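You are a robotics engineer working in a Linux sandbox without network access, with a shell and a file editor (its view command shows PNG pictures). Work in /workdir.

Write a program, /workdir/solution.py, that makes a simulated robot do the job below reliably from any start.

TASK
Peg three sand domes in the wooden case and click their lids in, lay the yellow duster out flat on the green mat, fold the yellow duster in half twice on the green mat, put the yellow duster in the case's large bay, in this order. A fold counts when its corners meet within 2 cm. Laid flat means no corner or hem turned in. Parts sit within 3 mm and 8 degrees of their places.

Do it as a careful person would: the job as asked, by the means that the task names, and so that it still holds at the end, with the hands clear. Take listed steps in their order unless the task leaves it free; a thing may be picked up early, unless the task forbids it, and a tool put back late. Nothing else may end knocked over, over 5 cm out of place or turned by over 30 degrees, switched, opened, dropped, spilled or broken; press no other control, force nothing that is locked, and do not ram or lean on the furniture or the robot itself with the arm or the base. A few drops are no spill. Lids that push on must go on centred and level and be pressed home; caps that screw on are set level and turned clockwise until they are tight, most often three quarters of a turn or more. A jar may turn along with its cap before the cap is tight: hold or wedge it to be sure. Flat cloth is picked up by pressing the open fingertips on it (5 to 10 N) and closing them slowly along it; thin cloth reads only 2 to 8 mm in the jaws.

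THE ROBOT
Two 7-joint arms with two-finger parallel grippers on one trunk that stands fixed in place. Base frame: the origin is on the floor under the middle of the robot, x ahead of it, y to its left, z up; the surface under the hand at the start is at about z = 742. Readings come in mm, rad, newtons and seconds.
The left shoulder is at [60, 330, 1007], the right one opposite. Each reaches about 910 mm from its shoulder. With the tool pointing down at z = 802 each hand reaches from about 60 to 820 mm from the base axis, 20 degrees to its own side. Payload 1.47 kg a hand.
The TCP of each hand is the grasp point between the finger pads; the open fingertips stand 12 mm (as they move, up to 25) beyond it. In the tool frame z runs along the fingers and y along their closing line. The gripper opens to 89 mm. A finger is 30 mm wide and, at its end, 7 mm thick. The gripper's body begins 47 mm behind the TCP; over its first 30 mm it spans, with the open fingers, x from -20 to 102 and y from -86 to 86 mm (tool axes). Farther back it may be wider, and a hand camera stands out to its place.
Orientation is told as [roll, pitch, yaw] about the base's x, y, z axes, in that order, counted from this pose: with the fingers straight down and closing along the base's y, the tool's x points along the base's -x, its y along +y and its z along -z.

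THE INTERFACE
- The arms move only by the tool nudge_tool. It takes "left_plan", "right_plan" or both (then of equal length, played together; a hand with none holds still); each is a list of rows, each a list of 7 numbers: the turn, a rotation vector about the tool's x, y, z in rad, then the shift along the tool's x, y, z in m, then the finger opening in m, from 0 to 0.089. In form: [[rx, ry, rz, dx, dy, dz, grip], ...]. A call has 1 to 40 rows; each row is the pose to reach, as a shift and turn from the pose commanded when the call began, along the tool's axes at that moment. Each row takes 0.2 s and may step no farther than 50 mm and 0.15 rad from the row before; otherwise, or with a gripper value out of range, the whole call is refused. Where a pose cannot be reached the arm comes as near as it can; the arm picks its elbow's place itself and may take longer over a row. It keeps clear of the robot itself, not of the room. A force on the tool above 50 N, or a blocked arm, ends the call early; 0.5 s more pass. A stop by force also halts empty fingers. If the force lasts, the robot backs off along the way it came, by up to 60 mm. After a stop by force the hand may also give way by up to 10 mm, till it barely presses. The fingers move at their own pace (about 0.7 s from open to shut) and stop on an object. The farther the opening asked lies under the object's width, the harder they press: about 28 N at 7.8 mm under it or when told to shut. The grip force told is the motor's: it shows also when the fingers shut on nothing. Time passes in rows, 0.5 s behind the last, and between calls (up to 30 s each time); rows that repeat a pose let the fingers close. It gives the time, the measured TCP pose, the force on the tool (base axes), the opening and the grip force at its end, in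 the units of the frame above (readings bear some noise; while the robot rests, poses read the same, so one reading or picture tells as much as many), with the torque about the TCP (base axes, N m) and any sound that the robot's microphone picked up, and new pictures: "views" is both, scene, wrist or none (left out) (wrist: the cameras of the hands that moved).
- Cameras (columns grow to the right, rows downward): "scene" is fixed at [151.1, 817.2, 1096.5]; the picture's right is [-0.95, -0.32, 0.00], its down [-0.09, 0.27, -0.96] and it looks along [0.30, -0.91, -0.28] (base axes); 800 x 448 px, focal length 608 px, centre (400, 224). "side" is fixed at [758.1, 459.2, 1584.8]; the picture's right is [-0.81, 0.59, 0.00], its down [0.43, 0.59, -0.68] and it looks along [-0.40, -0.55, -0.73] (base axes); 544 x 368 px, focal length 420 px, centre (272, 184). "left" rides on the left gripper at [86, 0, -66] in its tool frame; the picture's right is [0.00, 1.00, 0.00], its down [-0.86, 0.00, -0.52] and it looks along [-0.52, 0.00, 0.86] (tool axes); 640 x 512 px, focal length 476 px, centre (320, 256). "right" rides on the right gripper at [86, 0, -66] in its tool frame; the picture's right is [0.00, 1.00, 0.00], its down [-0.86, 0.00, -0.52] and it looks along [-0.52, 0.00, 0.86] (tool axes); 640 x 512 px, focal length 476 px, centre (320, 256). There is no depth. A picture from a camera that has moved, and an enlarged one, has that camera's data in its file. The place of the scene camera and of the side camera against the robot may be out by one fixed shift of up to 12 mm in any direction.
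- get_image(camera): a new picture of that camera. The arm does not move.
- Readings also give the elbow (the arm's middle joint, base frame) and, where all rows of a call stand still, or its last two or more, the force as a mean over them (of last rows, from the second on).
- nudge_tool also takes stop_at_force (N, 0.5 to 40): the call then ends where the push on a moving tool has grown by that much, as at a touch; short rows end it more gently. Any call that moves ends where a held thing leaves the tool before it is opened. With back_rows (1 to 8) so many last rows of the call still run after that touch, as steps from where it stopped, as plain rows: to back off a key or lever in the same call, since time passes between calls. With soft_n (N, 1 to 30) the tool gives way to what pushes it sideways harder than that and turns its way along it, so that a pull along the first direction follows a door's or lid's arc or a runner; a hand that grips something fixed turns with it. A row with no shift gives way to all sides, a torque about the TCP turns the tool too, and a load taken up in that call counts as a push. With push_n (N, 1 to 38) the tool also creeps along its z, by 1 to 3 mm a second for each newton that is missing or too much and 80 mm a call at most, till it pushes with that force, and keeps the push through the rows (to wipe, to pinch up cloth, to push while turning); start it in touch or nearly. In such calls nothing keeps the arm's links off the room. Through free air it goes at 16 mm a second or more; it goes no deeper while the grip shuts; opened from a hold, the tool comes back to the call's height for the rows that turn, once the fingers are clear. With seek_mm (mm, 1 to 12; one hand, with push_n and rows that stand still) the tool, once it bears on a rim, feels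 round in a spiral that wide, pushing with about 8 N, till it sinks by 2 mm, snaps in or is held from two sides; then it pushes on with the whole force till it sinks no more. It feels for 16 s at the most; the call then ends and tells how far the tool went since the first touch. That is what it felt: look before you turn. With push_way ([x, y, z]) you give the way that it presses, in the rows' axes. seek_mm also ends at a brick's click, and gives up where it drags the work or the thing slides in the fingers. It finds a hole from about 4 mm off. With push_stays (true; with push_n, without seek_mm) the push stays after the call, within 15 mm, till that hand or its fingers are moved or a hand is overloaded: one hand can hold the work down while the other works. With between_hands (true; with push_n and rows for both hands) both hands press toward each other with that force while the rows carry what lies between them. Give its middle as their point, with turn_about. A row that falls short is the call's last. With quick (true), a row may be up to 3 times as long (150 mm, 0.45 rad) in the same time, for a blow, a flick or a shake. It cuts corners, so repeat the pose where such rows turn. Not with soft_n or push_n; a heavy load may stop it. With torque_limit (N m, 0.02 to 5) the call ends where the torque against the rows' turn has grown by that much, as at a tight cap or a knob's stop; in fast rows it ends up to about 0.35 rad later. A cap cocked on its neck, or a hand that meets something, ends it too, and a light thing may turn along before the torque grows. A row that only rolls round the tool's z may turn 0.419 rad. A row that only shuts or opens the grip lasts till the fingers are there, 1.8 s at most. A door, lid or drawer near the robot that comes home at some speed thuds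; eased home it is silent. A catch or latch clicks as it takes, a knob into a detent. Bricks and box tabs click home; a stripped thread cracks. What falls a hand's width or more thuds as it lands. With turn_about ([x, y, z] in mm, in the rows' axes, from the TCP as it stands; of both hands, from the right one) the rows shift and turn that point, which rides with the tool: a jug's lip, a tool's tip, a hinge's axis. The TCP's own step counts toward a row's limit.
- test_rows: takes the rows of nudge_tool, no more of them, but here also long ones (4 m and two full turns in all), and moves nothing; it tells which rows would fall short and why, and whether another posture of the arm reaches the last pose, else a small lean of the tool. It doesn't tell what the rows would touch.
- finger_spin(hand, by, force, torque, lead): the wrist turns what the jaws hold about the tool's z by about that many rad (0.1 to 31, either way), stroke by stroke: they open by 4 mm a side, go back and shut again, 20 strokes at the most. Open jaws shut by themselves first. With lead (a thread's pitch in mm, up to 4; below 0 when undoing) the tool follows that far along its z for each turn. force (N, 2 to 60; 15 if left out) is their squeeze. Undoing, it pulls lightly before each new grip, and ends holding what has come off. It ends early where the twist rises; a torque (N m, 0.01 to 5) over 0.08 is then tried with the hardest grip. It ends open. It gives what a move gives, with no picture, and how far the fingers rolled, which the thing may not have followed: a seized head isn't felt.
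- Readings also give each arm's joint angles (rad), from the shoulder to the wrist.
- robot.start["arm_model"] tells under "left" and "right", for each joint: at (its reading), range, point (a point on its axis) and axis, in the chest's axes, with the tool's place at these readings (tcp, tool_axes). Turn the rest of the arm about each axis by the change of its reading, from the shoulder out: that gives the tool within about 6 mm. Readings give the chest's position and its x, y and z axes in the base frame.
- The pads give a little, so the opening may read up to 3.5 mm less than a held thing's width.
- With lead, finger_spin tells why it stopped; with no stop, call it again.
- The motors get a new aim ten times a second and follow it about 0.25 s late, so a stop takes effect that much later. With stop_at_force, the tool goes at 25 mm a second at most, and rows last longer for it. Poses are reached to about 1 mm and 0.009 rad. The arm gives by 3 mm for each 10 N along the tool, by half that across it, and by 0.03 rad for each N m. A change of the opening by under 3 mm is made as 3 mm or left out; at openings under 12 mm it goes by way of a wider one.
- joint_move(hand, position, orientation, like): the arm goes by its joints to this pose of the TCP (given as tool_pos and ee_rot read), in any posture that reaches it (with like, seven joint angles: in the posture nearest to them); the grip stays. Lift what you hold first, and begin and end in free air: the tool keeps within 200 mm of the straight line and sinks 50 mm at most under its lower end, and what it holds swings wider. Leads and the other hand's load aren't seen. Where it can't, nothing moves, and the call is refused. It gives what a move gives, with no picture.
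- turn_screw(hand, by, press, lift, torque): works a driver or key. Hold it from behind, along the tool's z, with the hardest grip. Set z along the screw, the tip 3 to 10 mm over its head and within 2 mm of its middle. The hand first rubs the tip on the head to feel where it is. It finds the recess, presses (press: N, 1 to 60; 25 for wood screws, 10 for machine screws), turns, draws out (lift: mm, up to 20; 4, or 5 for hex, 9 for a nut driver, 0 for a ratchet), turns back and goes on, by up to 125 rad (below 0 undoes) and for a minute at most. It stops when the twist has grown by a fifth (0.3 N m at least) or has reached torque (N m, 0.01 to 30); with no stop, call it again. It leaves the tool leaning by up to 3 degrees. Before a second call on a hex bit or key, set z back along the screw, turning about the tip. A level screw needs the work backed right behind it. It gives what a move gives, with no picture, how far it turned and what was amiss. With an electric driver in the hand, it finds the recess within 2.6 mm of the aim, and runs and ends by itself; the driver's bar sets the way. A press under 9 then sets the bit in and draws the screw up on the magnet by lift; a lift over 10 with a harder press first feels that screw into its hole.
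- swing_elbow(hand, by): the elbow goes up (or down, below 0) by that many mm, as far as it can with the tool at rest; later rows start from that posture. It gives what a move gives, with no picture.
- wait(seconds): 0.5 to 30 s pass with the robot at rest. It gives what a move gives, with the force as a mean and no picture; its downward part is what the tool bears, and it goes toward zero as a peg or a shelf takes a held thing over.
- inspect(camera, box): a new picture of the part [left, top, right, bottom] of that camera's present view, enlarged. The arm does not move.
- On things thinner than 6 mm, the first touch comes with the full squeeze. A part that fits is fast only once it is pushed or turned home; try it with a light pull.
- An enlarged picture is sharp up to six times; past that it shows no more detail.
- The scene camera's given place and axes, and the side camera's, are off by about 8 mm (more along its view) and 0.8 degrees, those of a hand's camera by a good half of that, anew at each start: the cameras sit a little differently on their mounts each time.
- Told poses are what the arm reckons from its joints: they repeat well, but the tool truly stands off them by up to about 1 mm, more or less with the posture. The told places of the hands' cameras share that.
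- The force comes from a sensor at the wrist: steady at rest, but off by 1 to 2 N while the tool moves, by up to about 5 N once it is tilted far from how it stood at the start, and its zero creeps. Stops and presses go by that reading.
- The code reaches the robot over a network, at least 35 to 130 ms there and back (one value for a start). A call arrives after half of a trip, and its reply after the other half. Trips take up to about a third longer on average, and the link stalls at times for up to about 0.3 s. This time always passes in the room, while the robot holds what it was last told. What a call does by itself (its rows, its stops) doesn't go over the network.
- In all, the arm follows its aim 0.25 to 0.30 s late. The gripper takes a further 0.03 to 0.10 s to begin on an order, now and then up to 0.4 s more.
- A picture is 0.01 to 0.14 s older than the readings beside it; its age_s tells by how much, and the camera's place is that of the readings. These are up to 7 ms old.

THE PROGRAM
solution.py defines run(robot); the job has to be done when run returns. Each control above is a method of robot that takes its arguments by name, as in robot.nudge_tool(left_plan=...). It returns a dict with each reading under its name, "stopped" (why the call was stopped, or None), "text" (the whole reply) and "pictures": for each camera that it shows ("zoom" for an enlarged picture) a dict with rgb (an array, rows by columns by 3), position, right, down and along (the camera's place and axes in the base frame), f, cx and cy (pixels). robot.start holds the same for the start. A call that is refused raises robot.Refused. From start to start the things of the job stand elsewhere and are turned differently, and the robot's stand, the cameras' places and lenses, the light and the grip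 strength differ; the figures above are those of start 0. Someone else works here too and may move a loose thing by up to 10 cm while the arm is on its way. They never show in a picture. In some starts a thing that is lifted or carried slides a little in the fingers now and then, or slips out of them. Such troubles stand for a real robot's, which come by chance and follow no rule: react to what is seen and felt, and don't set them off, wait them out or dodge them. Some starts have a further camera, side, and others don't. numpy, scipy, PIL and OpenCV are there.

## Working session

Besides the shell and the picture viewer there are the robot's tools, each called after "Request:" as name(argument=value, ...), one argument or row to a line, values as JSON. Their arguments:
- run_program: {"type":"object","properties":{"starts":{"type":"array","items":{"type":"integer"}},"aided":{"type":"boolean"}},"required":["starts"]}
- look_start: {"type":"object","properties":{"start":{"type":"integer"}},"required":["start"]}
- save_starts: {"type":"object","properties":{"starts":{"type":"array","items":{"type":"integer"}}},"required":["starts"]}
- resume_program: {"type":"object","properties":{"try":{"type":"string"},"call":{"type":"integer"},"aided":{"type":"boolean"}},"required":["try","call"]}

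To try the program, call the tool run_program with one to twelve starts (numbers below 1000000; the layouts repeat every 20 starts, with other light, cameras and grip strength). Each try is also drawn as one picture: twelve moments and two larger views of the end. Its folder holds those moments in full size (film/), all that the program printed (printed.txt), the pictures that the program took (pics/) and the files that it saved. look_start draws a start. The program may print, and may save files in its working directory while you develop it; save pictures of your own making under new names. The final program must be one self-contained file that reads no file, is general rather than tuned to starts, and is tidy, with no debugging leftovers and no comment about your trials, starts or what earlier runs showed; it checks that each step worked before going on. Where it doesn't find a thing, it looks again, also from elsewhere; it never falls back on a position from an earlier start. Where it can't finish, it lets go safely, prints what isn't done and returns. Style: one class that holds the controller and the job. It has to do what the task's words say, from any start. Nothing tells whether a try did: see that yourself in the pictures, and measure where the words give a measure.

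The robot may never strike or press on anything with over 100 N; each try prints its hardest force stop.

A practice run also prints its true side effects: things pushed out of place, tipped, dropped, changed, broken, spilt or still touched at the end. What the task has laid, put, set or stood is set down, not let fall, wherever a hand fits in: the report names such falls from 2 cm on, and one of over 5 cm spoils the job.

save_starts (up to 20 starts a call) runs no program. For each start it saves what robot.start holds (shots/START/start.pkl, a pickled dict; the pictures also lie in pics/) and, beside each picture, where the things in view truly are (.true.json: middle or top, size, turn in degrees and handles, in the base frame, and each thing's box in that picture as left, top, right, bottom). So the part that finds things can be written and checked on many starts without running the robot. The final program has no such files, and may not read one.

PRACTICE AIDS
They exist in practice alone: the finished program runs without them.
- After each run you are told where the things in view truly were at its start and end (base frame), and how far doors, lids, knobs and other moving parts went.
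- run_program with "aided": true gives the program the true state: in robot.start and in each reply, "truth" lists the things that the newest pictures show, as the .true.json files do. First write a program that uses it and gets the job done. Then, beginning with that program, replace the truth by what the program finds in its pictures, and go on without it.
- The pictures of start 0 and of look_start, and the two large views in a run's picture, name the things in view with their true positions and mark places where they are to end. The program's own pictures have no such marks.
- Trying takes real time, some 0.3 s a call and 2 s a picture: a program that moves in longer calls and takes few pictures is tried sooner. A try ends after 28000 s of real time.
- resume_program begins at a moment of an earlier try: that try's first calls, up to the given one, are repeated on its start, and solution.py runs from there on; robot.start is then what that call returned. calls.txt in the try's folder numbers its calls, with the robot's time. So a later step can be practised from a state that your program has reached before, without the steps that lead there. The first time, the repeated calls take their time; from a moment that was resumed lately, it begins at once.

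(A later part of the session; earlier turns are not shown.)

```bash
cd /workdir; diff src_046/e_fold.py src_047/e_fold.py; diff src_046/e_cloth.py src_047/e_cloth.py; cat src/z_debug.py src/x_full.py src/x_run.py src/y_state.py src/x_parts.py
```

```text
46,47c46,47
<     def facing(self, hand, place, way, bias=0.0):
<         """The yaw that turns the fingertips' holding ends this way, or the nearest that the wrist allows."""
---
>     def facing(self, hand, place, way):
>         """The yaw that turns the hand's back, away from its camera, this way; or the nearest that the wrist allows."""
49c49
<         return easy + np.clip(bias + wrap(bearing(-self.end[hand] * way) - easy - bias), -2.75, 2.75)
---
>         return easy + np.clip(wrap(bearing(way) - easy + 0.7) - 0.7, -2.75, 2.75)
51,54c51,54
<     def astride(self, hand, corner, into, depth, opening, bias):
<         """The most upright pose with a fingertip on either side of a corner, their holding ends lowest."""
<         yaw = self.facing(hand, corner, into, bias)
<         attitudes = np.c_[np.full(13, yaw), np.outer(np.linspace(0.08, 0.68, 13), self.end[hand] * heading(yaw))]
---
>     def astride(self, hand, corner, into, depth, opening):
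>         """The most upright pose with a fingertip on either side of a corner, their inner ends lowest."""
>         yaw = self.facing(hand, corner, into)
>         attitudes = np.c_[np.full(13, yaw), np.outer(np.linspace(0.08, 0.68, 13), -heading(yaw))]
141,143d140
<         self.travel({'left': self.rest_pose('left')}, 860)
<         for h in HANDS[::-1]:
<             self.iron('right', goal[h], SIGN[h] * unit(line) - 0.35 * inward, 70)
146,147c143,144
<         """Strokes out what rucks the first fold has left; gives the outline."""
<         for attempt in range(4):
---
>         """Irons a corner near which the first fold has left a ruck; gives the outline."""
>         for attempt in range(3):
151,157c148,154
<             if attempt < 3:
<                 hem = self.hem_of(square, np.array([0, 1.0]))
<                 back = np.percentile((square.rucks - hem.corners['left']) @ hem.inward, (60, 25, 50)[attempt])
<                 ways = self.plan_strokes(np.array([hem.corners[h] + hem.inward * np.clip(back, 18, 110) for h in HANDS]), 80, 72, -8)
<                 if ways:
<                     self.stroke(ways, True)
<         raise Trouble('the first fold stays rucked')
---
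>             hem = self.hem_of(square, np.array([0, 1.0]))
>             side = min(HANDS, key=lambda h: np.median(norm(square.rucks - hem.corners[h])))
>             self.log('RUCKS', side, np.round(np.percentile(square.rucks - hem.corners[side], (10, 50, 90), 0)).tolist())  #dbg
>             if attempt < 2:
>                 away = hem.corners[side] - np.median(square.rucks, 0)
>                 self.iron('right', hem.corners[side], unit(away) + 0.5 * (SIGN[side] * hem.across - hem.inward), 0.025, 76)
>         return square
159c156
<     def take_corners(self, hem, legs, turn=0.0):
---
>     def take_corners(self, hem, legs, hands):
161,169c158,168
<         they can follow these legs and turn outward by so much."""
<         self.travel({'right': self.rest_pose('right')}, 860)
<         for h in HANDS:
<             corner, into = hem.corners[h], unit(hem.inward - SIGN[h] * hem.across)
<             for depth, opening in ((self.mode['deep'], 2 * self.mode['deep'] + 26), (31, 88), (35, 88)):
<                 pose = self.astride(h, corner, into, depth, opening, -SIGN[h] * turn / 2)
<                 if h == 'right':
<                     self.make_way(pose)
<                 self.hover({h: opening}, {h: [pose] + [leg[h][-1] for leg in legs]}, 35)
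---
>         they can follow these legs."""
>         into, second = {h: unit(hem.inward - SIGN[h] * hem.across) for h in hands}, hands[1]
>         self.travel({second: self.rest_pose(second)}, 860)
>         for h in hands:
>             corner = hem.corners[h]
>             for depth, opening in ((27, 80), (31, 88), (35, 88)):
>                 way = [self.astride(h, corner, into[h], depth, opening)]
>                 if h != second:
>                     way.append(self.making_way(h, corner + into[h] * (depth + 14) - SIGN[h] * hem.across * 10, way[0].attitude[0],
>                                                self.astride(second, hem.corners[second], into[second], 27, 80)))
>                 self.hover({h: opening}, {h: way + [leg[h][-1] for leg in legs]}, 35)
173,174c172,175
<                     pose.place, corner = pose.place + at(seen - corner, 0), seen
<                 self.gather({h: pose}, {h: opening}, {h: at(into, 0) * 0.35}, 8)
---
>                     for pose in way:
>                         pose.place = pose.place + at(seen - corner, 0)
>                     corner = seen
>                 self.gather({h: way[0]}, {h: opening}, {h: at(into[h], 0) * 0.35}, 8)
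180a182,183
>             if h != second:
>                 self.carry_cloth({h: way[1:]})
182,188c185,190
<     def make_way(self, pose):
<         """Gives the hem some slack, and leans the left hand away until the right one has room at this pose."""
<         away = unit((self.fingertip('left') - pose.place)[:2])
<         point = self.fingertip('left') + axes_of(self.attitude['left'])[:, 0] * self.end['left'] * PAD / 2 - at(away * 10, 8)
<         attitudes, costs, (arms,) = self.leanings('left', point[None], self.attitude['left'][0], -away * 0.3)
<         gaps = self.gaps_between(arms, self.arm('right', pose.place[None], pose.attitude[None]).balls)[:, 0]
<         k = np.argmin(costs + np.maximum(30 - gaps, 0) / 30)
---
>     def making_way(self, hand, xy, yaw, pose):
>         """How a hand that holds the duster just over xy leans away, to leave the other hand room at pose."""
>         point, other = at(xy, TABLE + 20), HANDS[hand == 'left']
>         attitudes, costs, (arms,) = self.leanings(hand, point[None], yaw, unit(pose.place[:2] - xy) * 0.3)
>         gaps = self.gaps_between(arms, self.arm(other, pose.place[None], pose.attitude[None]).balls)[:, 0]
>         k = np.argmin(costs + np.maximum(24 - gaps, 0) / 30)
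190c192
<         self.carry_cloth({'left': [self.pose_at('left', point, attitudes[k])]})
---
>         return self.pose_at(hand, point, attitudes[k])
204,243c206,209
<     def second_fold(self, square):
<         """Lifts the near end over onto the far one, aiming at the corners that the hands see there. The hands lean
<         apart and turn outward by half a turn, so that the corners point onward again."""
<         hem, far = (self.hem_of(square, np.array([way, 0.0])) for way in (-1, 1))
<         held, slack, self.end = 25, 0.0, {'left': -1, 'right': 1}
<         half, arm = hem.length / 2, hem.length / 2 - held
<         route = [(-half - 0.8 * arm, 0.45 * arm, 36, 0.2, 0.45), (-half - 0.35 * arm, 0.8 * arm, 38, 0.45, 0.7),
<                  (-half + 0.15 * arm, 0.85 * arm, 41, 0.7, 0.9), (-half + 0.6 * arm, 0.62 * arm, 41, 1, 0.9),
<                  (-held - 8, 42, 41, 1, 0.9), (-held, 16, 41, 1, 0.9)]
< 
<         def stance(u, height, inset, turned, lean):
<             points = self.abreast(far.corners, hem.inward, inset + slack, [(u, TABLE + height)])
<             yaws = {h: self.facing(h, points[h][0], heading(bearing(hem.inward) + SIGN[h] * np.pi * (turned - 0.25)),
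<                                    SIGN[h] * np.pi * (turned - 0.5)) for h in HANDS}
<             return self.stance(points, yaws, lean)
< 
<         self.take_corners(hem, [stance(*station) for station in route], np.pi)
<         for k, station in enumerate(route):
<             if k == 4:
<                 outline = self.outline_seen('left', 'corner')
<                 for h in HANDS:
<                     seen = self.corner_of(outline, far.corners[h], -far.inward, SIGN[h] * far.across, (40, 35))
<                     self.log('far', h, np.round(far.corners[h]), seen)  #dbg
<                     far.corners[h] = far.corners[h] if seen is None else seen
<             self.carry_cloth(stance(*station), step=25 if k < 4 else 14, hold=1)
<             pull = (self.read('right', 'wrist_force') - self.read('left', 'wrist_force'))[:2] @ hem.across / 2
<             self.log('pull', round(pull, 1), round(slack, 1), [float(self.read(h, 'width')) for h in HANDS])  #dbg
<             slack += 0.6 * max(pull - 2.5, 0)
<         self.set_free(far, 45)
< 
<     def press_on(self, hand, points, yaws, opening, cant=0.0):
<         """Presses a hand's fingertips on the folded duster at the first point; gives its poses at all."""
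<         self.end = {hand: 0}
<         way = [self.pose_at(hand, point, self.leanings(hand, point[None], yaw, 0.0, True)[0][0] + cant, opening)
<                for point, yaw in zip(points, yaws)]
<         self.hover({hand: opening}, {hand: way}, 50)
<         self.play({hand: [(way[0].place + UP * 12, way[0].attitude, None)]}, step=20)
<         self.press([hand], 4)
<         self.say('press', [hand])  #dbg
<         return way
---
>     def corner_stance(self, hem, stations, inset=42):
>         """The poses of hands that hold a hem by its corners, at stations over where that hem is to lie."""
>         points = self.abreast(hem.corners, hem.inward, inset, stations)
>         return self.stance(points, {h: self.facing(h, points[h][-1], hem.inward - SIGN[h] * hem.across) for h in HANDS}, 0.2)
245,255c211,243
<     def slide(self, square):
<         """Slides the folded duster to the side of the large bay."""
<         inward, goal = self.hem_of(square, np.array([-1.0, 0])).inward, placed([BAY_OFFSET, -CASE_HALF[1] - 138], self.case)
<         far = self.shoulder['left'][0] + np.sqrt(max(675 ** 2 - (self.shoulder['left'][1] - goal[1] - SIDE / 4) ** 2, 0))
<         goal[0] = max(min(goal[0], far - SIDE / 4), self.near_x + 65)
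<         turn, easy = wrap(self.case[2] - bearing(inward)), self.easy_yaw('right', goal)
<         yaw = easy + wrap(bearing(inward) - easy, np.pi / 2)
<         start, end = self.press_on('right', [at(xy, TABLE) for xy in (square.centre, goal)], (yaw, yaw + turn), 80)
<         self.play({'right': [(self.place['right'] + end.place - start.place, end.attitude, None)]}, step=11, hold=1, push_n=4)
<         self.say('slid', ['right'])  #dbg
<         self.lift(['right'], 50)
---
>     def second_fold(self, square):
>         """Hangs the duster by both layers of its near end, lays its lower half out beside the large bay and brings
>         that end back over it, aiming at the corners that the hands see there."""
>         hem, held, self.end = self.hem_of(square, np.array([-1.0, 0])), 28, dict.fromkeys(HANDS, -1)
>         half, side = hem.length / 2, self.left_y - 20
>         farthest = self.shoulder['left'][0] + np.sqrt(max(675 ** 2 - (self.shoulder['left'][1] - side) ** 2, 0))
>         origin = np.array([max(min(self.case[0] + BAY_OFFSET - half / 2, farthest - half), self.near_x + 35), side])
>         lower = SimpleNamespace(inward=np.array([1.0, 0]), across=np.array([0, 1.0]),
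>                                 corners={'left': origin, 'right': origin - [0, hem.breadth]})
>         top, first = TABLE + hem.length - self.mode['hang'], (hem.corners['left'] - origin) @ lower.inward + held
>         legs = [self.corner_stance(hem, [(held + 15, TABLE + 90)])] + [self.corner_stance(lower, stations) for stations in (
>             [(first / 2, top - 110), (-55, top)], [(-55, top - 10), (25, top - 32), (75, top - 54)],
>             [(125, top - 95), (half + 10, TABLE + half - 45), (half - 45, TABLE + 0.6 * half)], [(held + 42, TABLE + 62)])]
>         self.true_corners('before')  #dbg
>         self.take_corners(hem, legs, HANDS)
>         for leg, hold in zip(legs, (0, 3, 0, 0, 1)):
>             self.carry_cloth(leg, step=24, hold=hold)
>             self.say('leg', HANDS); self.true_corners('leg'); self.peek((self.fingertip('right') + self.fingertip('left')) / 2 * [1, 1, 0.5] + [0, 0, TABLE / 2], 170, 'leg')  #dbg
>         for back in (24, 6, None):
>             seen = {h: self.corner_of(self.outline_seen(h, 'corner'), lower.corners[h], -lower.inward, SIGN[h] * lower.across, (60, 45))
>                     for h in HANDS}
>             self.log('lower', np.round(origin), round(hem.breadth), {h: None if c is None else np.round(c - lower.corners[h]).tolist() for h, c in seen.items()}); self.true_corners('look')  #dbg
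>             if all(corner is not None for corner in seen.values()) or back is None:
>                 break
>             self.carry_cloth(self.corner_stance(lower, [(held + back, TABLE + 55)]), step=14, hold=1)
>         if seen['left'] is None:
>             raise Trouble('the lower corners do not lie out')
>         if seen['right'] is not None:
>             lower.across = unit(seen['left'] - seen['right'])
>             lower.inward = -perp(lower.across)
>         lower.corners = {'left': seen['left'], 'right': seen['left'] - lower.across * hem.breadth}
>         self.carry_cloth(self.corner_stance(lower, [(held + 6, TABLE + 34), (held, TABLE + 16)]), step=12, hold=1)
>         self.set_free(lower, 8)
257c245
<     def iron(self, hand, corner, out, length=62):
---
>     def iron(self, hand, corner, out, cant, length=62):
259c247
<         the outer one strokes out to the corner."""
---
>         the outer one, higher by the cant, strokes out to the corner."""
261,262c249,254
<         self.press_on(hand, [at(corner - out * (length + 14), floor)], [easy + wrap(bearing(perp(out)) - easy, np.pi)], 12,
<                       np.r_[0, out * (self.mode['cant'] if floor == TABLE else 0.025)])
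---
>         point, yaw, self.end = at(corner - out * (length + 14), floor), easy + wrap(bearing(perp(out)) - easy, np.pi), {hand: 0}
>         pose = self.pose_at(hand, point, self.leanings(hand, point[None], yaw, 0.0, True)[0][0] + np.r_[0, out * cant], 12)
>         self.hover({hand: 12}, {hand: [pose]}, 50)
>         self.play({hand: [(pose.place + UP * 12, pose.attitude, None)]}, step=20)
>         self.press([hand], 4)
>         self.say('press', [hand])  #dbg
269,270c261,262
<         """Irons these corners of the twice folded duster's far side."""
<         hem = self.hem_of(square, np.array([1.0, 0]))
---
>         """Irons these corners of the twice folded duster's near side."""
>         hem = self.hem_of(square, np.array([-1.0, 0]))
272c264
<             self.iron(hand, hem.corners[side], SIGN[side] * hem.across - hem.inward)
---
>             self.iron(hand, hem.corners[side], SIGN[side] * hem.across - hem.inward, self.mode['cant'])
277,278c269
<         hem, held, inset = self.hem_of(square, perp(ahead), ahead), 30, 43
<         self.end = dict.fromkeys(HANDS, -1)
---
>         hem, held, self.end = self.hem_of(square, perp(ahead), ahead), 30, dict.fromkeys(HANDS, -1)
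281,288c272,273
< 
<         def stance(side, stations):
<             points = self.abreast(side.corners, side.inward, inset, stations)
<             return self.stance(points, {h: self.facing(h, points[h][-1], side.inward - SIGN[h] * side.across) for h in HANDS}, 0.2)
< 
<         height = TABLE + self.mode['height']
<         legs = [stance(hem, [(held - 6, TABLE + 45)]), stance(bay, [(hem.length + 45, height)]), stance(bay, [(held + 55, height)]),
<                 stance(bay, [(held + 12, CASE_FLOOR + 36), (held, CASE_FLOOR + 18)])]
---
>         legs = [self.corner_stance(hem, [(held - 6, TABLE + 45)])] + [self.corner_stance(bay, stations) for stations in (
>             [(hem.length + 45, TABLE + 65)], [(held + 55, TABLE + 65)], [(held + 12, CASE_FLOOR + 36), (held, CASE_FLOOR + 18)])]
290c275
<         self.take_corners(hem, legs)
---
>         self.take_corners(hem, legs, HANDS[::-1])
293c278
<             self.say('leg', HANDS); self.true_corners('leg'); self.gaps('leg'); self.peek((self.fingertip('right') + self.fingertip('left')) / 2 - [0, 40, 20], 130, 'leg')  #dbg
---
>             self.say('leg', HANDS); self.true_corners('leg'); self.gaps('leg')  #dbg
330a316
>                 self.iron_corners(self.folded(self.find_duster('raw'), size / 2, 'raw'), 'right', HANDS[::-1])
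332,333d317
<                 self.slide(self.folded(self.find_duster('raw'), size / 2, 'raw'))
<                 self.iron_corners(self.folded(self.find_duster('slid'), size / 2, 'slid'), 'right', HANDS)
    def log(self, *a, **k):
        print('%6.1f' % self.reply["t"], *a, flush=True, **k)
    def notes(self):
        return [l[:100] for l in self.reply['text'].split('\n') if not l.startswith(('hardest', 'left_', 'right_', 'chest', 't:', 'truth', 'stops so', 'hardest', 'left joints', 'right joints', 'stopped in'))]
    def say(self, tag, hands):
        self.log(tag, ' | '.join('%s %s o%s F%s w%s ff%s' % (h[0], self.read(h, 'tool_pos').tolist(), np.round(self.attitude[h], 2).tolist(), self.read(h, 'wrist_force').tolist(), self.read(h, 'width'), self.read(h, 'finger_force')) for h in hands), *self.notes())
    def watch(self):
        r = self.reply
        if r['t'] > self.mode.get('limit', 1e9): raise KeyError('time limit')
        with open('track.txt', 'a') as f:
            f.write(json.dumps({k: (np.asarray(v).tolist() if k != 'text' else [l for l in v.split('\n') if not l.startswith(('left_', 'right_', 'chest', 't:', 'truth'))]) for k, v in r.items() if k not in ('pictures', 'truth')}) + '\n')
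        if r['stopped'] and 'as much as was asked' not in r['stopped']: self.log('STOPPED', r['stopped'], self.notes())
    def keep(self, pic, name):
        self.shots += 1
        name = 'p%02d_%s' % (self.shots, name)
        Image.fromarray(np.asarray(pic['rgb'])).save(name + '.png')
        d = {k: np.asarray(v).tolist() for k, v in pic.items() if k not in ('rgb', 'soft')}; d['truth'] = self.truth; d['t'] = self.reply['t']
        if name.endswith('_right'): self.log('PIC', name)
        json.dump(d, open(name + '.json', 'w'))
    def thing(self, name):
        found = [t for t in self.truth or [] if t['name'] == name]
        return found[0] if found else None
    def cloth_truth(self):
        d = self.thing('yellow duster')
        if d:
            c = np.array(d['own_corners'])
            self.log('  TRUE corners', np.round(c).astype(int).tolist(), 'open', d['lies_open'], 'top', d['top_z'], 'dist', [int(norm(c[i] - c[j])) for i, j in ((0, 1), (1, 2), (2, 3), (3, 0), (0, 2), (1, 3))])


    def tell(self, tag, part):
        near = [t for t in self.truth or [] if t['name'].endswith(part.solid.kind)]
        t = min(near, key=lambda t: norm(t['centre'] - part.centre)) if near else None
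        self.log(tag, part.solid.kind, np.round(part.centre, 1), 'tilt %.1f az %.2f match %.2f score %.0f' % (np.degrees(part.tilt), bearing(part.axis), part.match, part.score), 'true %s %s' % (t['centre'], t['tilt']) if t and tag[:3] in ('top', 'bot') else '')

    def show(self, name):
        shape = self.find_duster(name); q = self.square_of(shape)
        self.log('SHAPE', name, 'area', round(shape.area), q and ('sides', np.round(q.sides).tolist(), 'wavy', round(q.wavy), 'blunt', np.round(q.blunt).tolist(), 'skew', round(q.skew)))
        return q

    def setup(self, name):
        s = self.STATES[name]
        self.mounts = dict(zip(HANDS, np.array(s['cal']).reshape(2, 6)))
        self.mat, self.near_x, self.case = np.array(s['mat']), s['near'], np.array(s['case'])
        self.wall, self.left_y = self.mat[1] - 30, self.case[1] - 170

    def peek(self, aim, half, name, camera='scene'):
        if not hasattr(self, 'fixed'):
            self.fixed = {k: np.array(v) for k, v in self.robot.get_image(camera=camera)['pictures'][camera].items() if k in ('position', 'right', 'down', 'along', 'f', 'cx', 'cy')}
        c = project(self.fixed, aim); size = np.array([1.5, 1]) * half * self.fixed['f'] / norm(aim - self.fixed['position'])
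        c = np.clip(c, size, np.array([800, 448]) - size)
        told = self.robot.inspect(camera=camera, box=[int(v) for v in (*(c - size), *(c + size))])['pictures']['zoom']
        self.shots += 1
        Image.fromarray(np.asarray(told['rgb'])).save('p%02d_%s.png' % (self.shots, name))

    def true_corners(self, tag, name=None):
        self.picture('right', name)
        if name: self.picture('left', name)
        c = np.array(self.thing('yellow duster')['own_corners'])
        self.log('  TRUE', tag, np.round(c - UP * TABLE).astype(int).tolist())
        return c

    def gaps(self, tag):
        d = self.thing('yellow duster')
        if d:
            c = np.array(d['own_corners']); dist = norm(c[:, None] - c)
            self.log('GAPS', tag, np.round(c - [*c[:, :2].mean(0), TABLE]).astype(int).tolist(), 'near', np.round(np.sort(dist, 1)[:, 1]).tolist(), 'max %.0f' % dist.max())

    def fold_test(self, square, stage=0):
        if stage < 1:
            self.first_fold(square)
            square = self.show('fold1'); self.gaps('fold1')
        if stage < 2:
            self.second_fold(square)
        elif stage < 3:
            self.smooth(self.hem_of(square, np.array([1.0, 0])), 'left', TABLE)
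        square = self.show('fold2'); self.gaps('fold2')
        self.zoom('right', at(square.centre, TABLE), 110, 'zoom2')
        if self.mode['one']:
            self.stow_by_one(square)
        else:
            self.slide(square, np.array([self.near_x + 90, self.left_y - 85]))
            square = self.show('slid'); self.gaps('slid')
            self.stow(square)
        self.travel({'left': (*self.view_pose('left', at(self.case[:2] + [37, 0], TABLE), 400, -1.5 * np.pi), 89), 'right': self.rest_pose('right')}, 860)
        self.picture('left', 'bay'); self.gaps('bay')

    def brief(self, s):
        return s and 'cost %.2f gap %.0f %s' % (s.cost, s.gap, [np.round(a, 2).tolist() for a in s.attitudes.values()])


    MODE = dict(parts=12, film=False, rounds=45, over=2, attempts=1, cant=0.05, hang=25, limit=640)
    hints = []

    def test(self):
        self.mode = dict(self.MODE)
        self.survey()
        self.look_over()
        pick = int(abs(self.mounts['left'][0]) * 1000)
        while self.reply['t'] < self.mode['limit'] - 150:
            pick += 1
            self.mode.update(cant=(0.05, 0.09)[pick % 2])
            self.log('MODE', self.mode)
            self.log('DONE', self.put_duster_away())
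        self.travel({h: self.rest_pose(h) for h in HANDS}, 860)


def run(robot):
    import traceback, io, contextlib
    if 'arm_model' not in robot.start:
        print('no model', list(robot.start)); robot.start['arm_model'] = Job.MODEL
    job = Job(robot)
    with open('log.txt', 'w') as f, contextlib.redirect_stdout(f):
        try:
            job.test()
        except Exception:
            print(traceback.format_exc())
    print('real %.0f' % (time.time() - job.t0))
    STATES = {'021_start20': {'cal': [2.9, -2.0, 9.7, 10.4, 2.1, 3.0, 3.6, 6.9, 0.2, -13.9, 0.4, 5.2], 'mat': [189.0, -602.0], 'near': 330.0, 'case': [390.32, 51.23, -0.0]}, '021_start21': {'cal': [-0.4, -1.5, 2.1, -8.7, 5.9, 7.9, 4.1, -0.4, 0.4, 1.1, -12.5, -0.0], 'mat': [197.0, -610.0], 'near': 330.0, 'case': [389.37, 49.31, 0.0]}, '021_start22': {'cal': [-1.4, 0.0, -3.3, 5.5, 1.6, 3.2, -0.7, -2.0, -1.0, 0.8, -1.5, -2.5], 'mat': [194.0, -509.0], 'near': 370.32478616262205, 'case': [389.79, 150.84, 0.0]}, '021_start23': {'cal': [1.4, 4.6, 2.7, -0.2, -0.3, -3.9, 4.7, -3.7, 3.4, 3.3, -8.9, 7.8], 'mat': [188.0, -510.0], 'near': 369.9152364411365, 'case': [388.62, 150.36, 0.0]}, '021_start25': {'cal': [-0.8, 2.1, -9.8, 3.1, 4.9, -5.7, 2.4, -0.7, 10.1, -1.7, 5.4, 3.1], 'mat': [297.0, -506.0], 'near': 372.0925955263482, 'case': [489.51, 149.26, 0.0]}, '021_start26': {'cal': [5.9, 0.3, -0.1, -3.1, 2.8, -0.6, -4.7, -4.2, -13.2, -6.4, -4.3, 1.7], 'mat': [252.0, -660.0], 'near': 330.0, 'case': [439.66, 0.68, 0.0]}, '021_start30': {'cal': [-2.4, -2.9, -6.9, 4.2, 5.6, -2.6, -2.1, -1.6, 7.3, 4.7, -5.6, -1.3], 'mat': [295.0, -515.0], 'near': 367.6157217007981, 'case': [490.76, 149.31, -0.0]}, '021_start33': {'cal': [2.3, 5.2, -1.3, -8.5, 4.1, 8.5, 0.7, 3.1, -2.8, 3.0, 4.8, 4.9], 'mat': [305.0, -602.0], 'near': 330.0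, 'case': [489.41, 50.45, -0.0]}, '021_start34': {'cal': [-1.0, 2.7, -2.3, -3.6, 3.0, -10.4, -0.5, -1.8, 2.5, 10.7, 1.4, 1.6], 'mat': [240.0, -459.0], 'near': 395.26978742300867, 'case': [439.69, 199.42, -0.0]}, '021_start35': {'cal': [1.0, 1.6, 0.2, 3.8, 1.6, 3.3, 0.2, -7.1, -0.3, -2.2, 2.6, -1.0], 'mat': [346.0, -455.0], 'near': 397.6615797151521, 'case': [540.14, 200.76, 0.0]}, '021_start37': {'cal': [0.1, -2.0, 12.6, -4.0, -3.2, -2.2, -0.3, -3.7, 2.2, -0.6, -0.6, 5.5], 'mat': [296.0, -607.0], 'near': 330.0, 'case': [491.23, 52.13, -0.0]}, '021_start38': {'cal': [-3.0, 2.4, 7.3, -1.6, 9.7, -6.7, -2.6, 0.7, 12.7, 0.2, -2.1, -1.8], 'mat': [344.0, -466.0], 'near': 392.04135430282736, 'case': [539.77, 201.33, -0.0]}}
    MODEL = {'left': {'at': [0.08692, 0.09774, 0.39706, 1.79559, -0.03979, 1.25681, -2.64714], 'range': [[-3.05433, 3.05433], [-2.02458, 2.05949], [-3.05433, 3.05433], [-0.05236, 3.15905], [-3.05433, 3.05433], [-1.65806, 3.10669], [-3.05433, 3.05433]], 'point': [[60.0, 330.0, 0.0], [60.0, 330.0, 0.0], [88.5, 327.5, 291.6], [134.7, 303.1, 286.9], [444.0, 139.9, 254.5], [444.0, 139.9, 254.5], [510.8, 103.8, 157.4]], 'axis': [[0.0, 0.0, -1.0], [0.0868, 0.9962, 0.0], [-0.0973, 0.0085, -0.9952], [0.4634, 0.8853, -0.0378], [-0.8369, 0.4513, 0.3096], [0.4747, 0.8802, 0.0001], [0.0006, -0.0005, 1.0]], 'slides': [False, False, False, False, False, False, False], 'tcp': [510.7, 103.9, 7.6], 'tool_axes': [[-1.0, 0.0002, 0.0006], [0.0002, 1.0, 0.0005], [-0.0006, 0.0005, -1.0]]}, 'right': {'at': [1.31964, -0.71209, -0.7271, 2.10731, -0.4489, 1.60256, -2.43089], 'range': [[-3.05433, 3.05433], [-2.02458, 2.05949], [-3.05433, 3.05433], [-0.05236, 3.15905], [-3.05433, 3.05433], [-1.65806, 3.10669], [-3.05433, 3.05433]], 'point': [[60.0, -330.0, 0.0], [60.0, -330.0, 0.0], [12.4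, -515.4, 221.8], [53.6, -495.4, 247.4], [333.2, -298.9, 328.4], [333.2, -298.9, 328.4], [390.8, -249.2, 231.5]], 'axis': [[0.0, 0.0, 1.0], [-0.9686, 0.2486, 0.0], [-0.1624, -0.6329, 0.757], [-0.5986, 0.6731, 0.4343], [0.7572, 0.6523, 0.0327], [-0.6527, 0.7576, 0.0006], [0.0004, 0.0011, -1.0]], 'slides': [False, False, False, False, False, False, False], 'tcp': [390.9, -249.1, 81.7], 'tool_axes': [[-1.0, -0.0005, -0.0004], [-0.0005, 1.0, 0.0011], [0.0004, 0.0011, -1.0]]}}

    def test(self):
        self.mode = dict(parts=7)
        self.survey()
        self.log('domes', self.fit_parts(DOME, self.pegged, self.peg_dome))
        if all(self.pegged): self.log('lids', self.fit_parts(LID, self.lidded, self.click_lid))
        self.travel({h: self.rest_pose(h) for h in HANDS}, 860)


def run(robot):
    import traceback, io, contextlib
    job = Job(robot)
    with open('log.txt', 'w') as f, contextlib.redirect_stdout(f):
        try:
            job.test()
        except Exception:
            print(traceback.format_exc())
    print('real %.0f' % (time.time() - job.t0), job.pegged, job.lidded)
```

```bash
cd /workdir; cat src/d_0survey.py src/c_vision.py
```

```text
    # ------------------------------------------------------------------ finding the things

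    def mat_mask(self, pic):
        red, blue, light = self.tints(pic, 2.0)
        return ((abs(red) < 0.15) & (abs(blue) < 0.15) & (light > -0.8)).astype(np.uint8)

    def grid_pixels(self, pic):
        """Pixels on the lines of the mat's grid."""
        mat = cv2.erode(self.mat_mask(pic), np.ones((11, 11), np.uint8)) > 0
        smooth = cv2.GaussianBlur(np.log(pic['rgb'].astype(np.float32).mean(2) + 3), (0, 0), 1.5)
        xx, yy, xy = (cv2.Sobel(smooth, -1, *d) for d in ((2, 0), (0, 2), (1, 1)))
        ridge = np.hypot((xx - yy) / 2, xy) - (xx + yy) / 2
        pixels = np.argwhere(mat & (ridge > np.percentile(ridge[mat], 96)))[:, ::-1]
        return pixels[np.linspace(0, len(pixels) - 1, 1500).astype(int)]

    def calibrate(self, pics):
        """Finds how the cameras sit on the hands: all pictures must show one and the same square grid on the mat."""
        pixels = [self.grid_pixels(pic) for pic in pics]

        def on_mat(x):
            errors = dict(zip(HANDS, x[:12].reshape(2, 6)))
            return [on_plane(self.mounted(pic, errors[pic['hand']]), uv, TABLE) for pic, uv in zip(pics, pixels)]

        def off_grid(x):
            return wrap(local(np.concatenate(on_mat(x)), grid + x[12:] * [1, 1, 0.001]), GRID)

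        def wave(angle):
            return np.exp(2j * np.pi / GRID * local(first, np.r_[first.mean(0)[:2], angle])).mean(0)

        x = np.zeros(15)
        first = on_mat(x)[0]
        angle = max(np.arange(-0.8, 0.8, 0.01), key=lambda a: abs(wave(a)).sum())
        grid = np.r_[placed(np.angle(wave(angle)) * GRID / 2 / np.pi, np.r_[first.mean(0)[:2], angle]), angle]
        for gate in (14, 8, 4, 2.5, 2):
            off = abs(off_grid(x))
            on_line = (off < gate) & (off[:, ::-1] > gate)
            x = least_squares(lambda x: np.r_[off_grid(x)[on_line] / 2, x[:12] / np.tile(np.repeat([3, 5], 3), 2)], x,
                              loss='soft_l1', max_nfev=5).x
        self.log('CAL', np.round(x, 1).tolist(), np.round(np.median(abs(off_grid(x)).min(1).reshape(-1, 1500), 1), 2))  #dbg
        self.mounts = dict(zip(HANDS, x[:12].reshape(2, 6)))

    def plan_view(self, pic, layers, z, cell):
        """The places of a grid of cells at height z, and layers of a picture at these places (zero where unseen)."""
        middle = on_plane(pic, [pic['cx'], pic['cy']], z)
        steps = np.arange(-0.85, 0.85, cell / norm(middle - pic['position'])) * norm(middle - pic['position'])
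        places = middle + np.stack(np.meshgrid(steps, steps, [0], indexing='ij'), -1)[:, :, 0]
        pixels = project(pic, places).astype(np.float32)
        seen = self.in_view(pic, pixels)
        return places, np.stack([cv2.remap(layer.astype(np.float32), pixels, None, cv2.INTER_LINEAR) * seen for layer in layers], -1)

    def mat_corner(self, pics):
        """The near right corner of as much of the mat as the pictures show."""
        seen = []
        for pic in pics:
            mat = cv2.morphologyEx(self.mat_mask(pic), cv2.MORPH_OPEN, np.ones((15, 15), np.uint8))
            labels = cv2.connectedComponents(mat)[1]
            seen.append(on_plane(pic, np.argwhere(labels == np.bincount(labels[labels > 0]).argmax())[::7, ::-1], TABLE))
        return np.percentile(np.concatenate(seen)[:, :2], 0.02, axis=0)

    def find_box(self, pic, half, top, pattern, turn):
        """The pose of the box whose pattern (weights of wood and of maroon at its own places) fits the picture best,
        and how well it fits. The box is taken to lie beside the case, once that is known."""
        red, blue, _ = self.tints(pic)
        wood = (abs(red - 0.62) < 0.22) & (blue > -0.42)
        places, layers = self.plan_view(pic, [1.0 * wood - self.mat_mask(pic), red > 0.84], top - 4, 4.0)
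        if half is BOARD_HALF:
            layers[(abs(local(places, self.case)) < CASE_HALF + 10).all(-1)] = 0
        steps = np.arange(-55, 56) * 4.0
        around, best = np.stack(np.meshgrid(steps, steps, indexing='ij'), -1), (-1, None)
        for angle in np.arange(-turn / 2, turn / 2, 0.06):
            weights = np.stack(pattern(local(around, np.array([0, 0, angle]))), -1).astype(np.float32)
            scores = sum(cv2.filter2D(layers[..., k], -1, weights[..., k], borderType=cv2.BORDER_CONSTANT) for k in (0, 1))
            score = scores.max() / (abs(weights[..., 0]).sum() + np.maximum(weights[..., 1], 0).sum())
            if score > best[0]:
                best = score, np.r_[places.reshape(-1, 3)[scores.argmax(), :2], angle]
        return self.refine_box(pic, half, top, best[1]), best[0]

    def refine_box(self, pic, half, top, pose):
        """Draws the outline of a box that stands on the mat onto the picture's edges."""
        ways = np.repeat([[1, 0], [0, 1], [-1, 0], [0, -1]], 40, 0)
        points = (ways + ways[:, ::-1] * np.tile(np.linspace(-0.93, 0.93, 40), 4)[:, None]) * half
        mat = self.mat_mask(pic)
        for reach in (4, 3, 2, 1.5, 1, 1):
            xy, out = placed(points, pose), placed(ways, pose) - pose[:2]
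            facing = ((pic['position'][:2] - xy) * out).sum(1) > 0
            edge = np.c_[xy, np.where(facing, TABLE, top)]
            along = project(pic, edge + np.cross(UP, np.c_[out, 0 * facing])) - project(pic, edge)
            pixels, normals = project(pic, edge), unit(along) @ [[0, 1], [-1, 0]]
            scale = ((project(pic, edge + np.c_[out, 0 * facing]) - pixels) * normals).sum(1)
            off, weight = self.nearest_edges(pic, pixels, normals, reach * abs(scale).mean(), 1.0)
            beyond = (pixels + normals * (scale * 9)[:, None]).astype(np.float32)
            weight = weight * self.in_view(pic, pixels) * cv2.remap(mat, beyond[None], None, cv2.INTER_NEAREST)[0]
            rows = np.r_[np.c_[out, cross(xy - pose[:2], out), off / scale] * weight[:, None], np.diag([0.3, 0.3, 30, 0])]
            pose = pose + np.linalg.lstsq(rows[:, :3], rows[:, 3], rcond=None)[0]
        return pose

    def find_case(self, pic):
        def pattern(xy):
            body, near = ((abs(xy) < CASE_HALF + margin).all(-1) for margin in (0, 25))
            bay = (abs(xy - [PEG_OFFSET, 0]) < [PEG_BAY_HALF, BAY_HALF]).all(-1)
            return 1.0 * (body & ~bay) - (near & ~body), 4.0 * bay - 1.0 * (near & ~bay)

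        return self.find_box(pic, CASE_HALF, CASE_TOP, pattern, 2 * np.pi)

    def find_board(self, pic):
        def pattern(xy):
            body, near = ((abs(xy) < BOARD_HALF + margin).all(-1) for margin in (0, 30))
            return 2.0 * body - near, 0.0 * body

        return self.find_box(pic, BOARD_HALF, BOARD_TOP, pattern, np.pi)

    def spots_of(self, pic, layer, z, inner, outer, least):
        """The places on the mat round which a layer is higher at the inner radius than at the outer, on most sides;
        the strongest first."""
        places, view = self.plan_view(pic, [layer, np.ones_like(layer)], z, 1.0)
        view = cv2.GaussianBlur(view, (0, 0), 1.8)
        inside, around = (np.stack([np.roll(view, np.round(r * heading(a)).astype(int), (0, 1)) for a in np.arange(12) * np.pi / 6])
                          for r in (inner, outer))
        steps = np.sort((inside[..., 0] - around[..., 0]) * around[..., 1], 0)
        scores = steps[1:5].mean(0) * (places[..., 0] > self.mat[0] + 8)
        found = []
        while scores.max() > least:
            found.append(places.reshape(-1, 3)[scores.argmax()])
            scores[norm(places - found[-1]) < 1.2 * outer] = 0
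        return found

    def free_places(self, pic, room):
        """Places with so much bare mat all round them."""
        places, mat = self.plan_view(pic, [self.mat_mask(pic)], TABLE, 5.0)
        return places[5 * cv2.distanceTransform((mat[..., 0] > 0.5).astype(np.uint8), cv2.DIST_L2, 3) > room]

    def survey(self):
        """Looks at the mat from far and near with both hands, for the cameras' true places and the room to work in."""
        aims = {'left': at([430, 210], TABLE), 'right': at([490, -200], TABLE)}
        for h in HANDS:
            self.posture(h, *self.view_pose(h, aims[h], 560, -1.5 * np.pi))
        self.shift(HANDS, 0, grip=89)
        pics = [self.picture(h, 'A') for h in HANDS]
        self.mat = self.mat_corner(pics)
        self.case = self.find_case(pics[0])[0]
        self.travel({'left': (*self.view_pose('left', at(self.case[:2] + [0, 230], TABLE), 380, -np.pi), 89),
                     'right': (*self.view_pose('right', at([500, self.case[1] - 500], TABLE), 450, -np.pi), 89)})
        pics += [self.picture(h, 'B') for h in HANDS]
        self.mat = self.mat_corner(pics)
        self.wall = self.mat[1] - 30
        self.near_x = max(self.mat[0] + 25, 330 + 0.5 * max(0, self.wall + 620))
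        self.left_y = self.case[1] - 170
        for h, aside in zip(HANDS, (280, -300)):
            free = np.concatenate([self.free_places(pic, 60) for pic in pics if pic['hand'] == h])
            if len(free):
                aims[h] = free[norm(free[:, :2] - [520, self.case[1] + aside]).argmin()]
        for turn in (1.4, -1.4):
            self.travel({h: (*self.view_pose(h, aims[h], far, self.easy_yaw(h, aims[h]) + turn, CAMERA_TILT), 89)
                         for h, far in zip(HANDS, (190, 240))})
            pics += [self.picture(h, 'C') for h in HANDS]
        self.calibrate(pics)
        self.log('mat', np.round(self.mat), 'near', self.near_x)  #dbg

    def look_over(self, attempt=0):
        """Finds the case and the board from above, and the likely places of loose domes and lids.
        Later attempts look from elsewhere."""
        aside = np.array([0, 90]) + (attempt > 0) * 90 * heading(2.4 * attempt)
        for _ in range(3):
            pose = self.view_pose('left', at(self.case[:2] + aside, TABLE), 540, -1.5 * np.pi)
            self.travel({'left': (*pose, 89), 'right': self.rest_pose('right')}, 860)
            self.tidy_arm('left')
            pic = self.picture('left', 'over')
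            case, score = self.find_case(pic)
            if score > 0.6:
                break
            aside = np.array([0, 0]) if aside.any() else self.random.uniform(-150, 150, 2)
            self.case = case if score > 0.35 else self.case
        else:
            raise Trouble('the case is not to be seen')
        self.case = case
        board, score = self.find_board(pic)
        self.board = board if score > 0.45 else None
        self.free = self.free_places(pic, 50)
        red, blue, light = self.tints(pic)
        pale = (np.clip(blue / 0.35 + 0.85, 0, 1) * (light > 0.1) * (abs(red - 0.48) < 0.23)).astype(np.float32)
        domes = self.spots_of(pic, light + np.maximum(red - 0.4, 0) < -1.15, TABLE + 24, 14, 33, 0.2)
        lids = self.spots_of(pic, cv2.morphologyEx(pale, cv2.MORPH_OPEN, np.ones((3, 3))), TABLE + 10, 3, 11, 0.18)
        pegs = [self.peg(k) for k in range(3)]
        lids = [p for p in lids if all(norm(np.cross(p - d, unit(d - pic['position']))) > 24 for d in domes)
                and all(norm(p - peg) > 17 for peg in pegs)]
        domes = [p for p in domes if all(norm(p - peg) > 30 for peg, has in zip(pegs, self.pegged) if has)]
        self.loose = {'dome': domes, 'lid': lids}
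        self.log('OVER case', np.round(self.case, 2).tolist(), 'board', np.round(board, 2).tolist(), {k: [np.round(p[:2]).astype(int).tolist() for p in v] for k, v in self.loose.items()})  #dbg

    def peg(self, k):
        return at(placed([PEG_OFFSET, PEG_ROW[k]], self.case), PEG_TOP)
    # ------------------------------------------------------------------ pictures

    def picture(self, hand, name=None, box=None):
        """A picture of a hand's camera, or an enlarged part of it, with the camera's true place."""
        if box is None:
            reply = self.robot.get_image(camera=hand)
            self.truth = reply.get('truth', self.truth)  #dbg
            told = reply['pictures'][hand]
        else:
            told = self.robot.inspect(camera=hand, box=box)['pictures']['zoom']
        pic = {k: np.array(told[k], float) for k in ('position', 'right', 'down', 'along', 'f')}
        pic.update(rgb=np.asarray(told['rgb']), cx=told['cx'] - 0.5, cy=told['cy'] - 0.5, hand=hand)
        if box is None:
            self.lenses[hand] = pic['f'], pic['cx'], pic['cy'], *pic['rgb'].shape[1::-1]
        pic = self.mounted(pic, self.mounts[hand])
        if name: self.keep(pic, name + '_' + hand)  #dbg
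        return pic

    def zoom(self, hand, aim, half, name=None):
        """An enlarged picture of all that lies within half of aim."""
        f, cx, cy, width, height = self.lenses[hand]
        x, y, z = (aim - self.read(hand, 'tool_pos')) @ self.tool_axes(hand) - CAMERA
        down, along = -x * np.cos(CAMERA_TILT) - z * np.sin(CAMERA_TILT), z * np.cos(CAMERA_TILT) - x * np.sin(CAMERA_TILT)
        size = np.minimum(np.array([1.25, 1]) * half * f / along, [width / 2, height / 2])
        middle = np.clip([cx + f * y / along, cy + f * down / along], size, [width, height] - size)
        return self.picture(hand, name, [int(v) for v in (*(middle - size), *(middle + size))])

    @staticmethod
    def mounted(pic, error):
        """The picture with its camera shifted (mm) and turned (mrad) along the camera's own axes."""
        axes = np.stack([pic['right'], pic['down'], pic['along']], 1)
        right, down, along = (axes @ Rotation.from_rotvec(error[3:] / 1000).as_matrix()).T
        return dict(pic, position=pic['position'] + axes @ error[:3], right=right, down=down, along=along)

    @staticmethod
    def tints(pic, blur=1.0):
        """How much redder and bluer than the mat each pixel is, and its log brightness against the mat's."""
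        log = np.log(cv2.GaussianBlur(pic['rgb'].astype(np.float32), (0, 0), blur) + 3)
        red, blue = log[..., 0] - log[..., 1], log[..., 2] - log[..., 1]
        lit = log[..., 1] > np.log(35)
        mat = lit & (red < np.percentile(red[lit], 4) + 0.12)
        return red - np.median(red[mat]), blue - np.median(blue[mat]), log[..., 1] - np.median(log[..., 1][mat])

    def duster_mask(self, pic):
        red, blue, _ = self.tints(pic)
        yellow = ((blue < -0.33) & (red > 0.25) & (red < 0.62 - 0.08 * blue)).astype(np.uint8)
        count, labels = cv2.connectedComponents(cv2.morphologyEx(yellow, cv2.MORPH_OPEN, np.ones((6, 6), np.uint8)))
        deep = np.bincount(labels[(blue < -0.65) & (labels > 0)], minlength=count)
        if deep.max() < 300:
            return None
        mask = (labels == deep.argmax()).astype(np.uint8)
        rim = yellow | ((blue < -0.08) & (red > 0.42) & (red < 0.6))
        for _ in range(7):
            mask = cv2.dilate(mask, np.ones((3, 3), np.uint8)) & rim
        return cv2.morphologyEx(mask, cv2.MORPH_CLOSE, np.ones((3, 3), np.uint8))

    def duster_shape(self, pic, z=TABLE + 2):
        """The duster's outline seen from above, in steps of 2 mm anticlockwise, with its tips."""
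        mask = self.duster_mask(pic)
        if mask is None:
            return None
        pixels = max(cv2.findContours(mask, cv2.RETR_EXTERNAL, cv2.CHAIN_APPROX_NONE)[0], key=cv2.contourArea)[:, 0]
        points = on_plane(pic, pixels, z)[:, :2]
        points = sum(np.roll(points, k, 0) for k in (-1, 0, 1)) / 3
        area = cv2.contourArea(points.astype(np.float32), True)
        ring = np.r_[points, points[:1]][::1 if area > 0 else -1]
        run = np.r_[0, np.cumsum(norm(np.diff(ring, axis=0)))]
        line = np.stack([np.interp(np.arange(0, run[-1] - 1, 2.0), run, ring[:, k]) for k in (0, 1)], 1)
        cut = ~self.in_view(pic, pixels)
        return SimpleNamespace(line=line, area=abs(area), centre=line.mean(0), tips=self.tips(line),
                               cut=points[cut].mean(0) if cut.sum() > 3 else None, rucks=self.rucks(pic, mask, z))

    @staticmethod
    def rucks(pic, mask, z):
        """The places well within the duster's outline where its shading shows a ridge or the edge of a layer."""
        scale = pic['f'] * -pic['along'][2] / (pic['position'][2] - z)
        shade = cv2.GaussianBlur(np.log(pic['rgb'][..., :2].astype(np.float32).mean(2) + 3), (0, 0), 1.6 * scale)
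        slope = np.hypot(cv2.Sobel(shade, -1, 1, 0), cv2.Sobel(shade, -1, 0, 1)) / 8 * scale
        steep = (slope > max(0.026, 6 * np.median(slope[mask > 0]))) & (cv2.distanceTransform(mask, cv2.DIST_L2, 5) > 17 * scale)
        return on_plane(pic, np.argwhere(steep & (steep.sum() > 20 * scale ** 2))[:, ::-1], z)[:, :2]

    @staticmethod
    def in_view(pic, pixels):
        """Which pixels of a hand camera lie clear of the picture's border and of the open fingers."""
        height, width = pic['rgb'].shape[:2]
        u, v = pixels[..., 0], pixels[..., 1]
        x, y = abs(u - pic['cx']) / pic['f'], (v - pic['cy']) / pic['f']
        return (u > 1) & (v > 1) & (u < width - 2) & (v < height - 2) & ~((y > 0.225) & (x > np.maximum(0.46 - 0.35 * (y - 0.225), 0.39)))

    @staticmethod
    def tips(line):
        """The outline's sharp bends, each with its two straight edges and how well it passes for a real corner."""
        count = len(line)
        before, after = np.roll(line, 14, 0) - line, np.roll(line, -14, 0) - line
        angles = np.arctan2(cross(after, before), (before * after).sum(1)) % (2 * np.pi)
        least = np.min([np.roll(angles, k) for k in range(-8, 9)], 0)
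        found = []
        for i in np.flatnonzero((angles < 2.4) & (angles <= least)):
            edges = []
            for way in (1, -1):
                points = line[(i + way * np.arange(3, min(170, count // 2))) % count]
                n = 8
                while n < len(points) and abs(cross(points[:n] - points[0], unit(points[n] - points[0]))).max() < 2.5 + 0.02 * n:
                    n += 1
                near = points[:max(8, min(n - 4, 35))]
                along = np.linalg.svd(near - near.mean(0))[2][0]
                edges.append(SimpleNamespace(through=near.mean(0), length=2.0 * n + 4, points=points,
                                             along=along * np.sign(along @ (near[-1] - near[0]))))
            a, b = edges
            angle = np.arctan2(cross(a.along, b.along), a.along @ b.along) % (2 * np.pi)
            corner = line[i]
            if abs(angle - np.pi / 2) < 0.7:
                corner = a.through + a.along * cross(b.through - a.through, b.along) / cross(a.along, b.along)
            blunt = norm(line - corner).min()
            real = (np.exp(-((angle - np.pi / 2) / 0.22) ** 2 - (max(blunt - 3, 0) / 4) ** 2)
                    * min(1, min(a.length, b.length) / 60))
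            found.append(SimpleNamespace(index=i, point=line[i], corner=corner, angle=angles[i], edges=edges, real=real,
                                         blunt=blunt, inward=unit(unit(before[i]) + unit(after[i]))))
        return found

    def square_of(self, shape):
        """The four-sided figure that the outline follows: its corners, and how far the outline leaves it."""
        corners = cv2.boxPoints(cv2.minAreaRect(shape.line.astype(np.float32))).astype(float)
        corners = corners[::1 if cross(corners[1] - corners[0], corners[2] - corners[1]) > 0 else -1]
        for _ in range(2):
            along = unit(np.roll(corners, -1, 0) - corners)
            inside = cross(along, shape.line[:, None] - corners)
            sides = []
            for k in range(4):
                points = shape.line[abs(inside).argmin(1) == k]
                if len(points) < 20:
                    return None
                x = cv2.fitLine(points.astype(np.float32), cv2.DIST_HUBER, 0, 0.01, 0.01)[:, 0].astype(float)
                sides.append((x[2:], x[:2]))
            if any(abs(cross(sides[k - 1][1], sides[k][1])) < 0.5 for k in range(4)):
                return None
            corners = np.array([p + u * cross(q - p, v) / cross(u, v) for (p, u), (q, v) in zip(sides, np.roll(sides, 1, 0))])
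        inside = cross(unit(np.roll(corners, -1, 0) - corners), shape.line[:, None] - corners)
        return SimpleNamespace(line=shape.line, rucks=shape.rucks, corners=corners, centre=corners.mean(0),
                               sides=norm(np.roll(corners, -1, 0) - corners),
                               wavy=abs(inside).min(1).max(), blunt=norm(shape.line[:, None] - corners).min(0),
                               skew=abs(norm(corners[0] - corners[2]) - norm(corners[1] - corners[3])))
```

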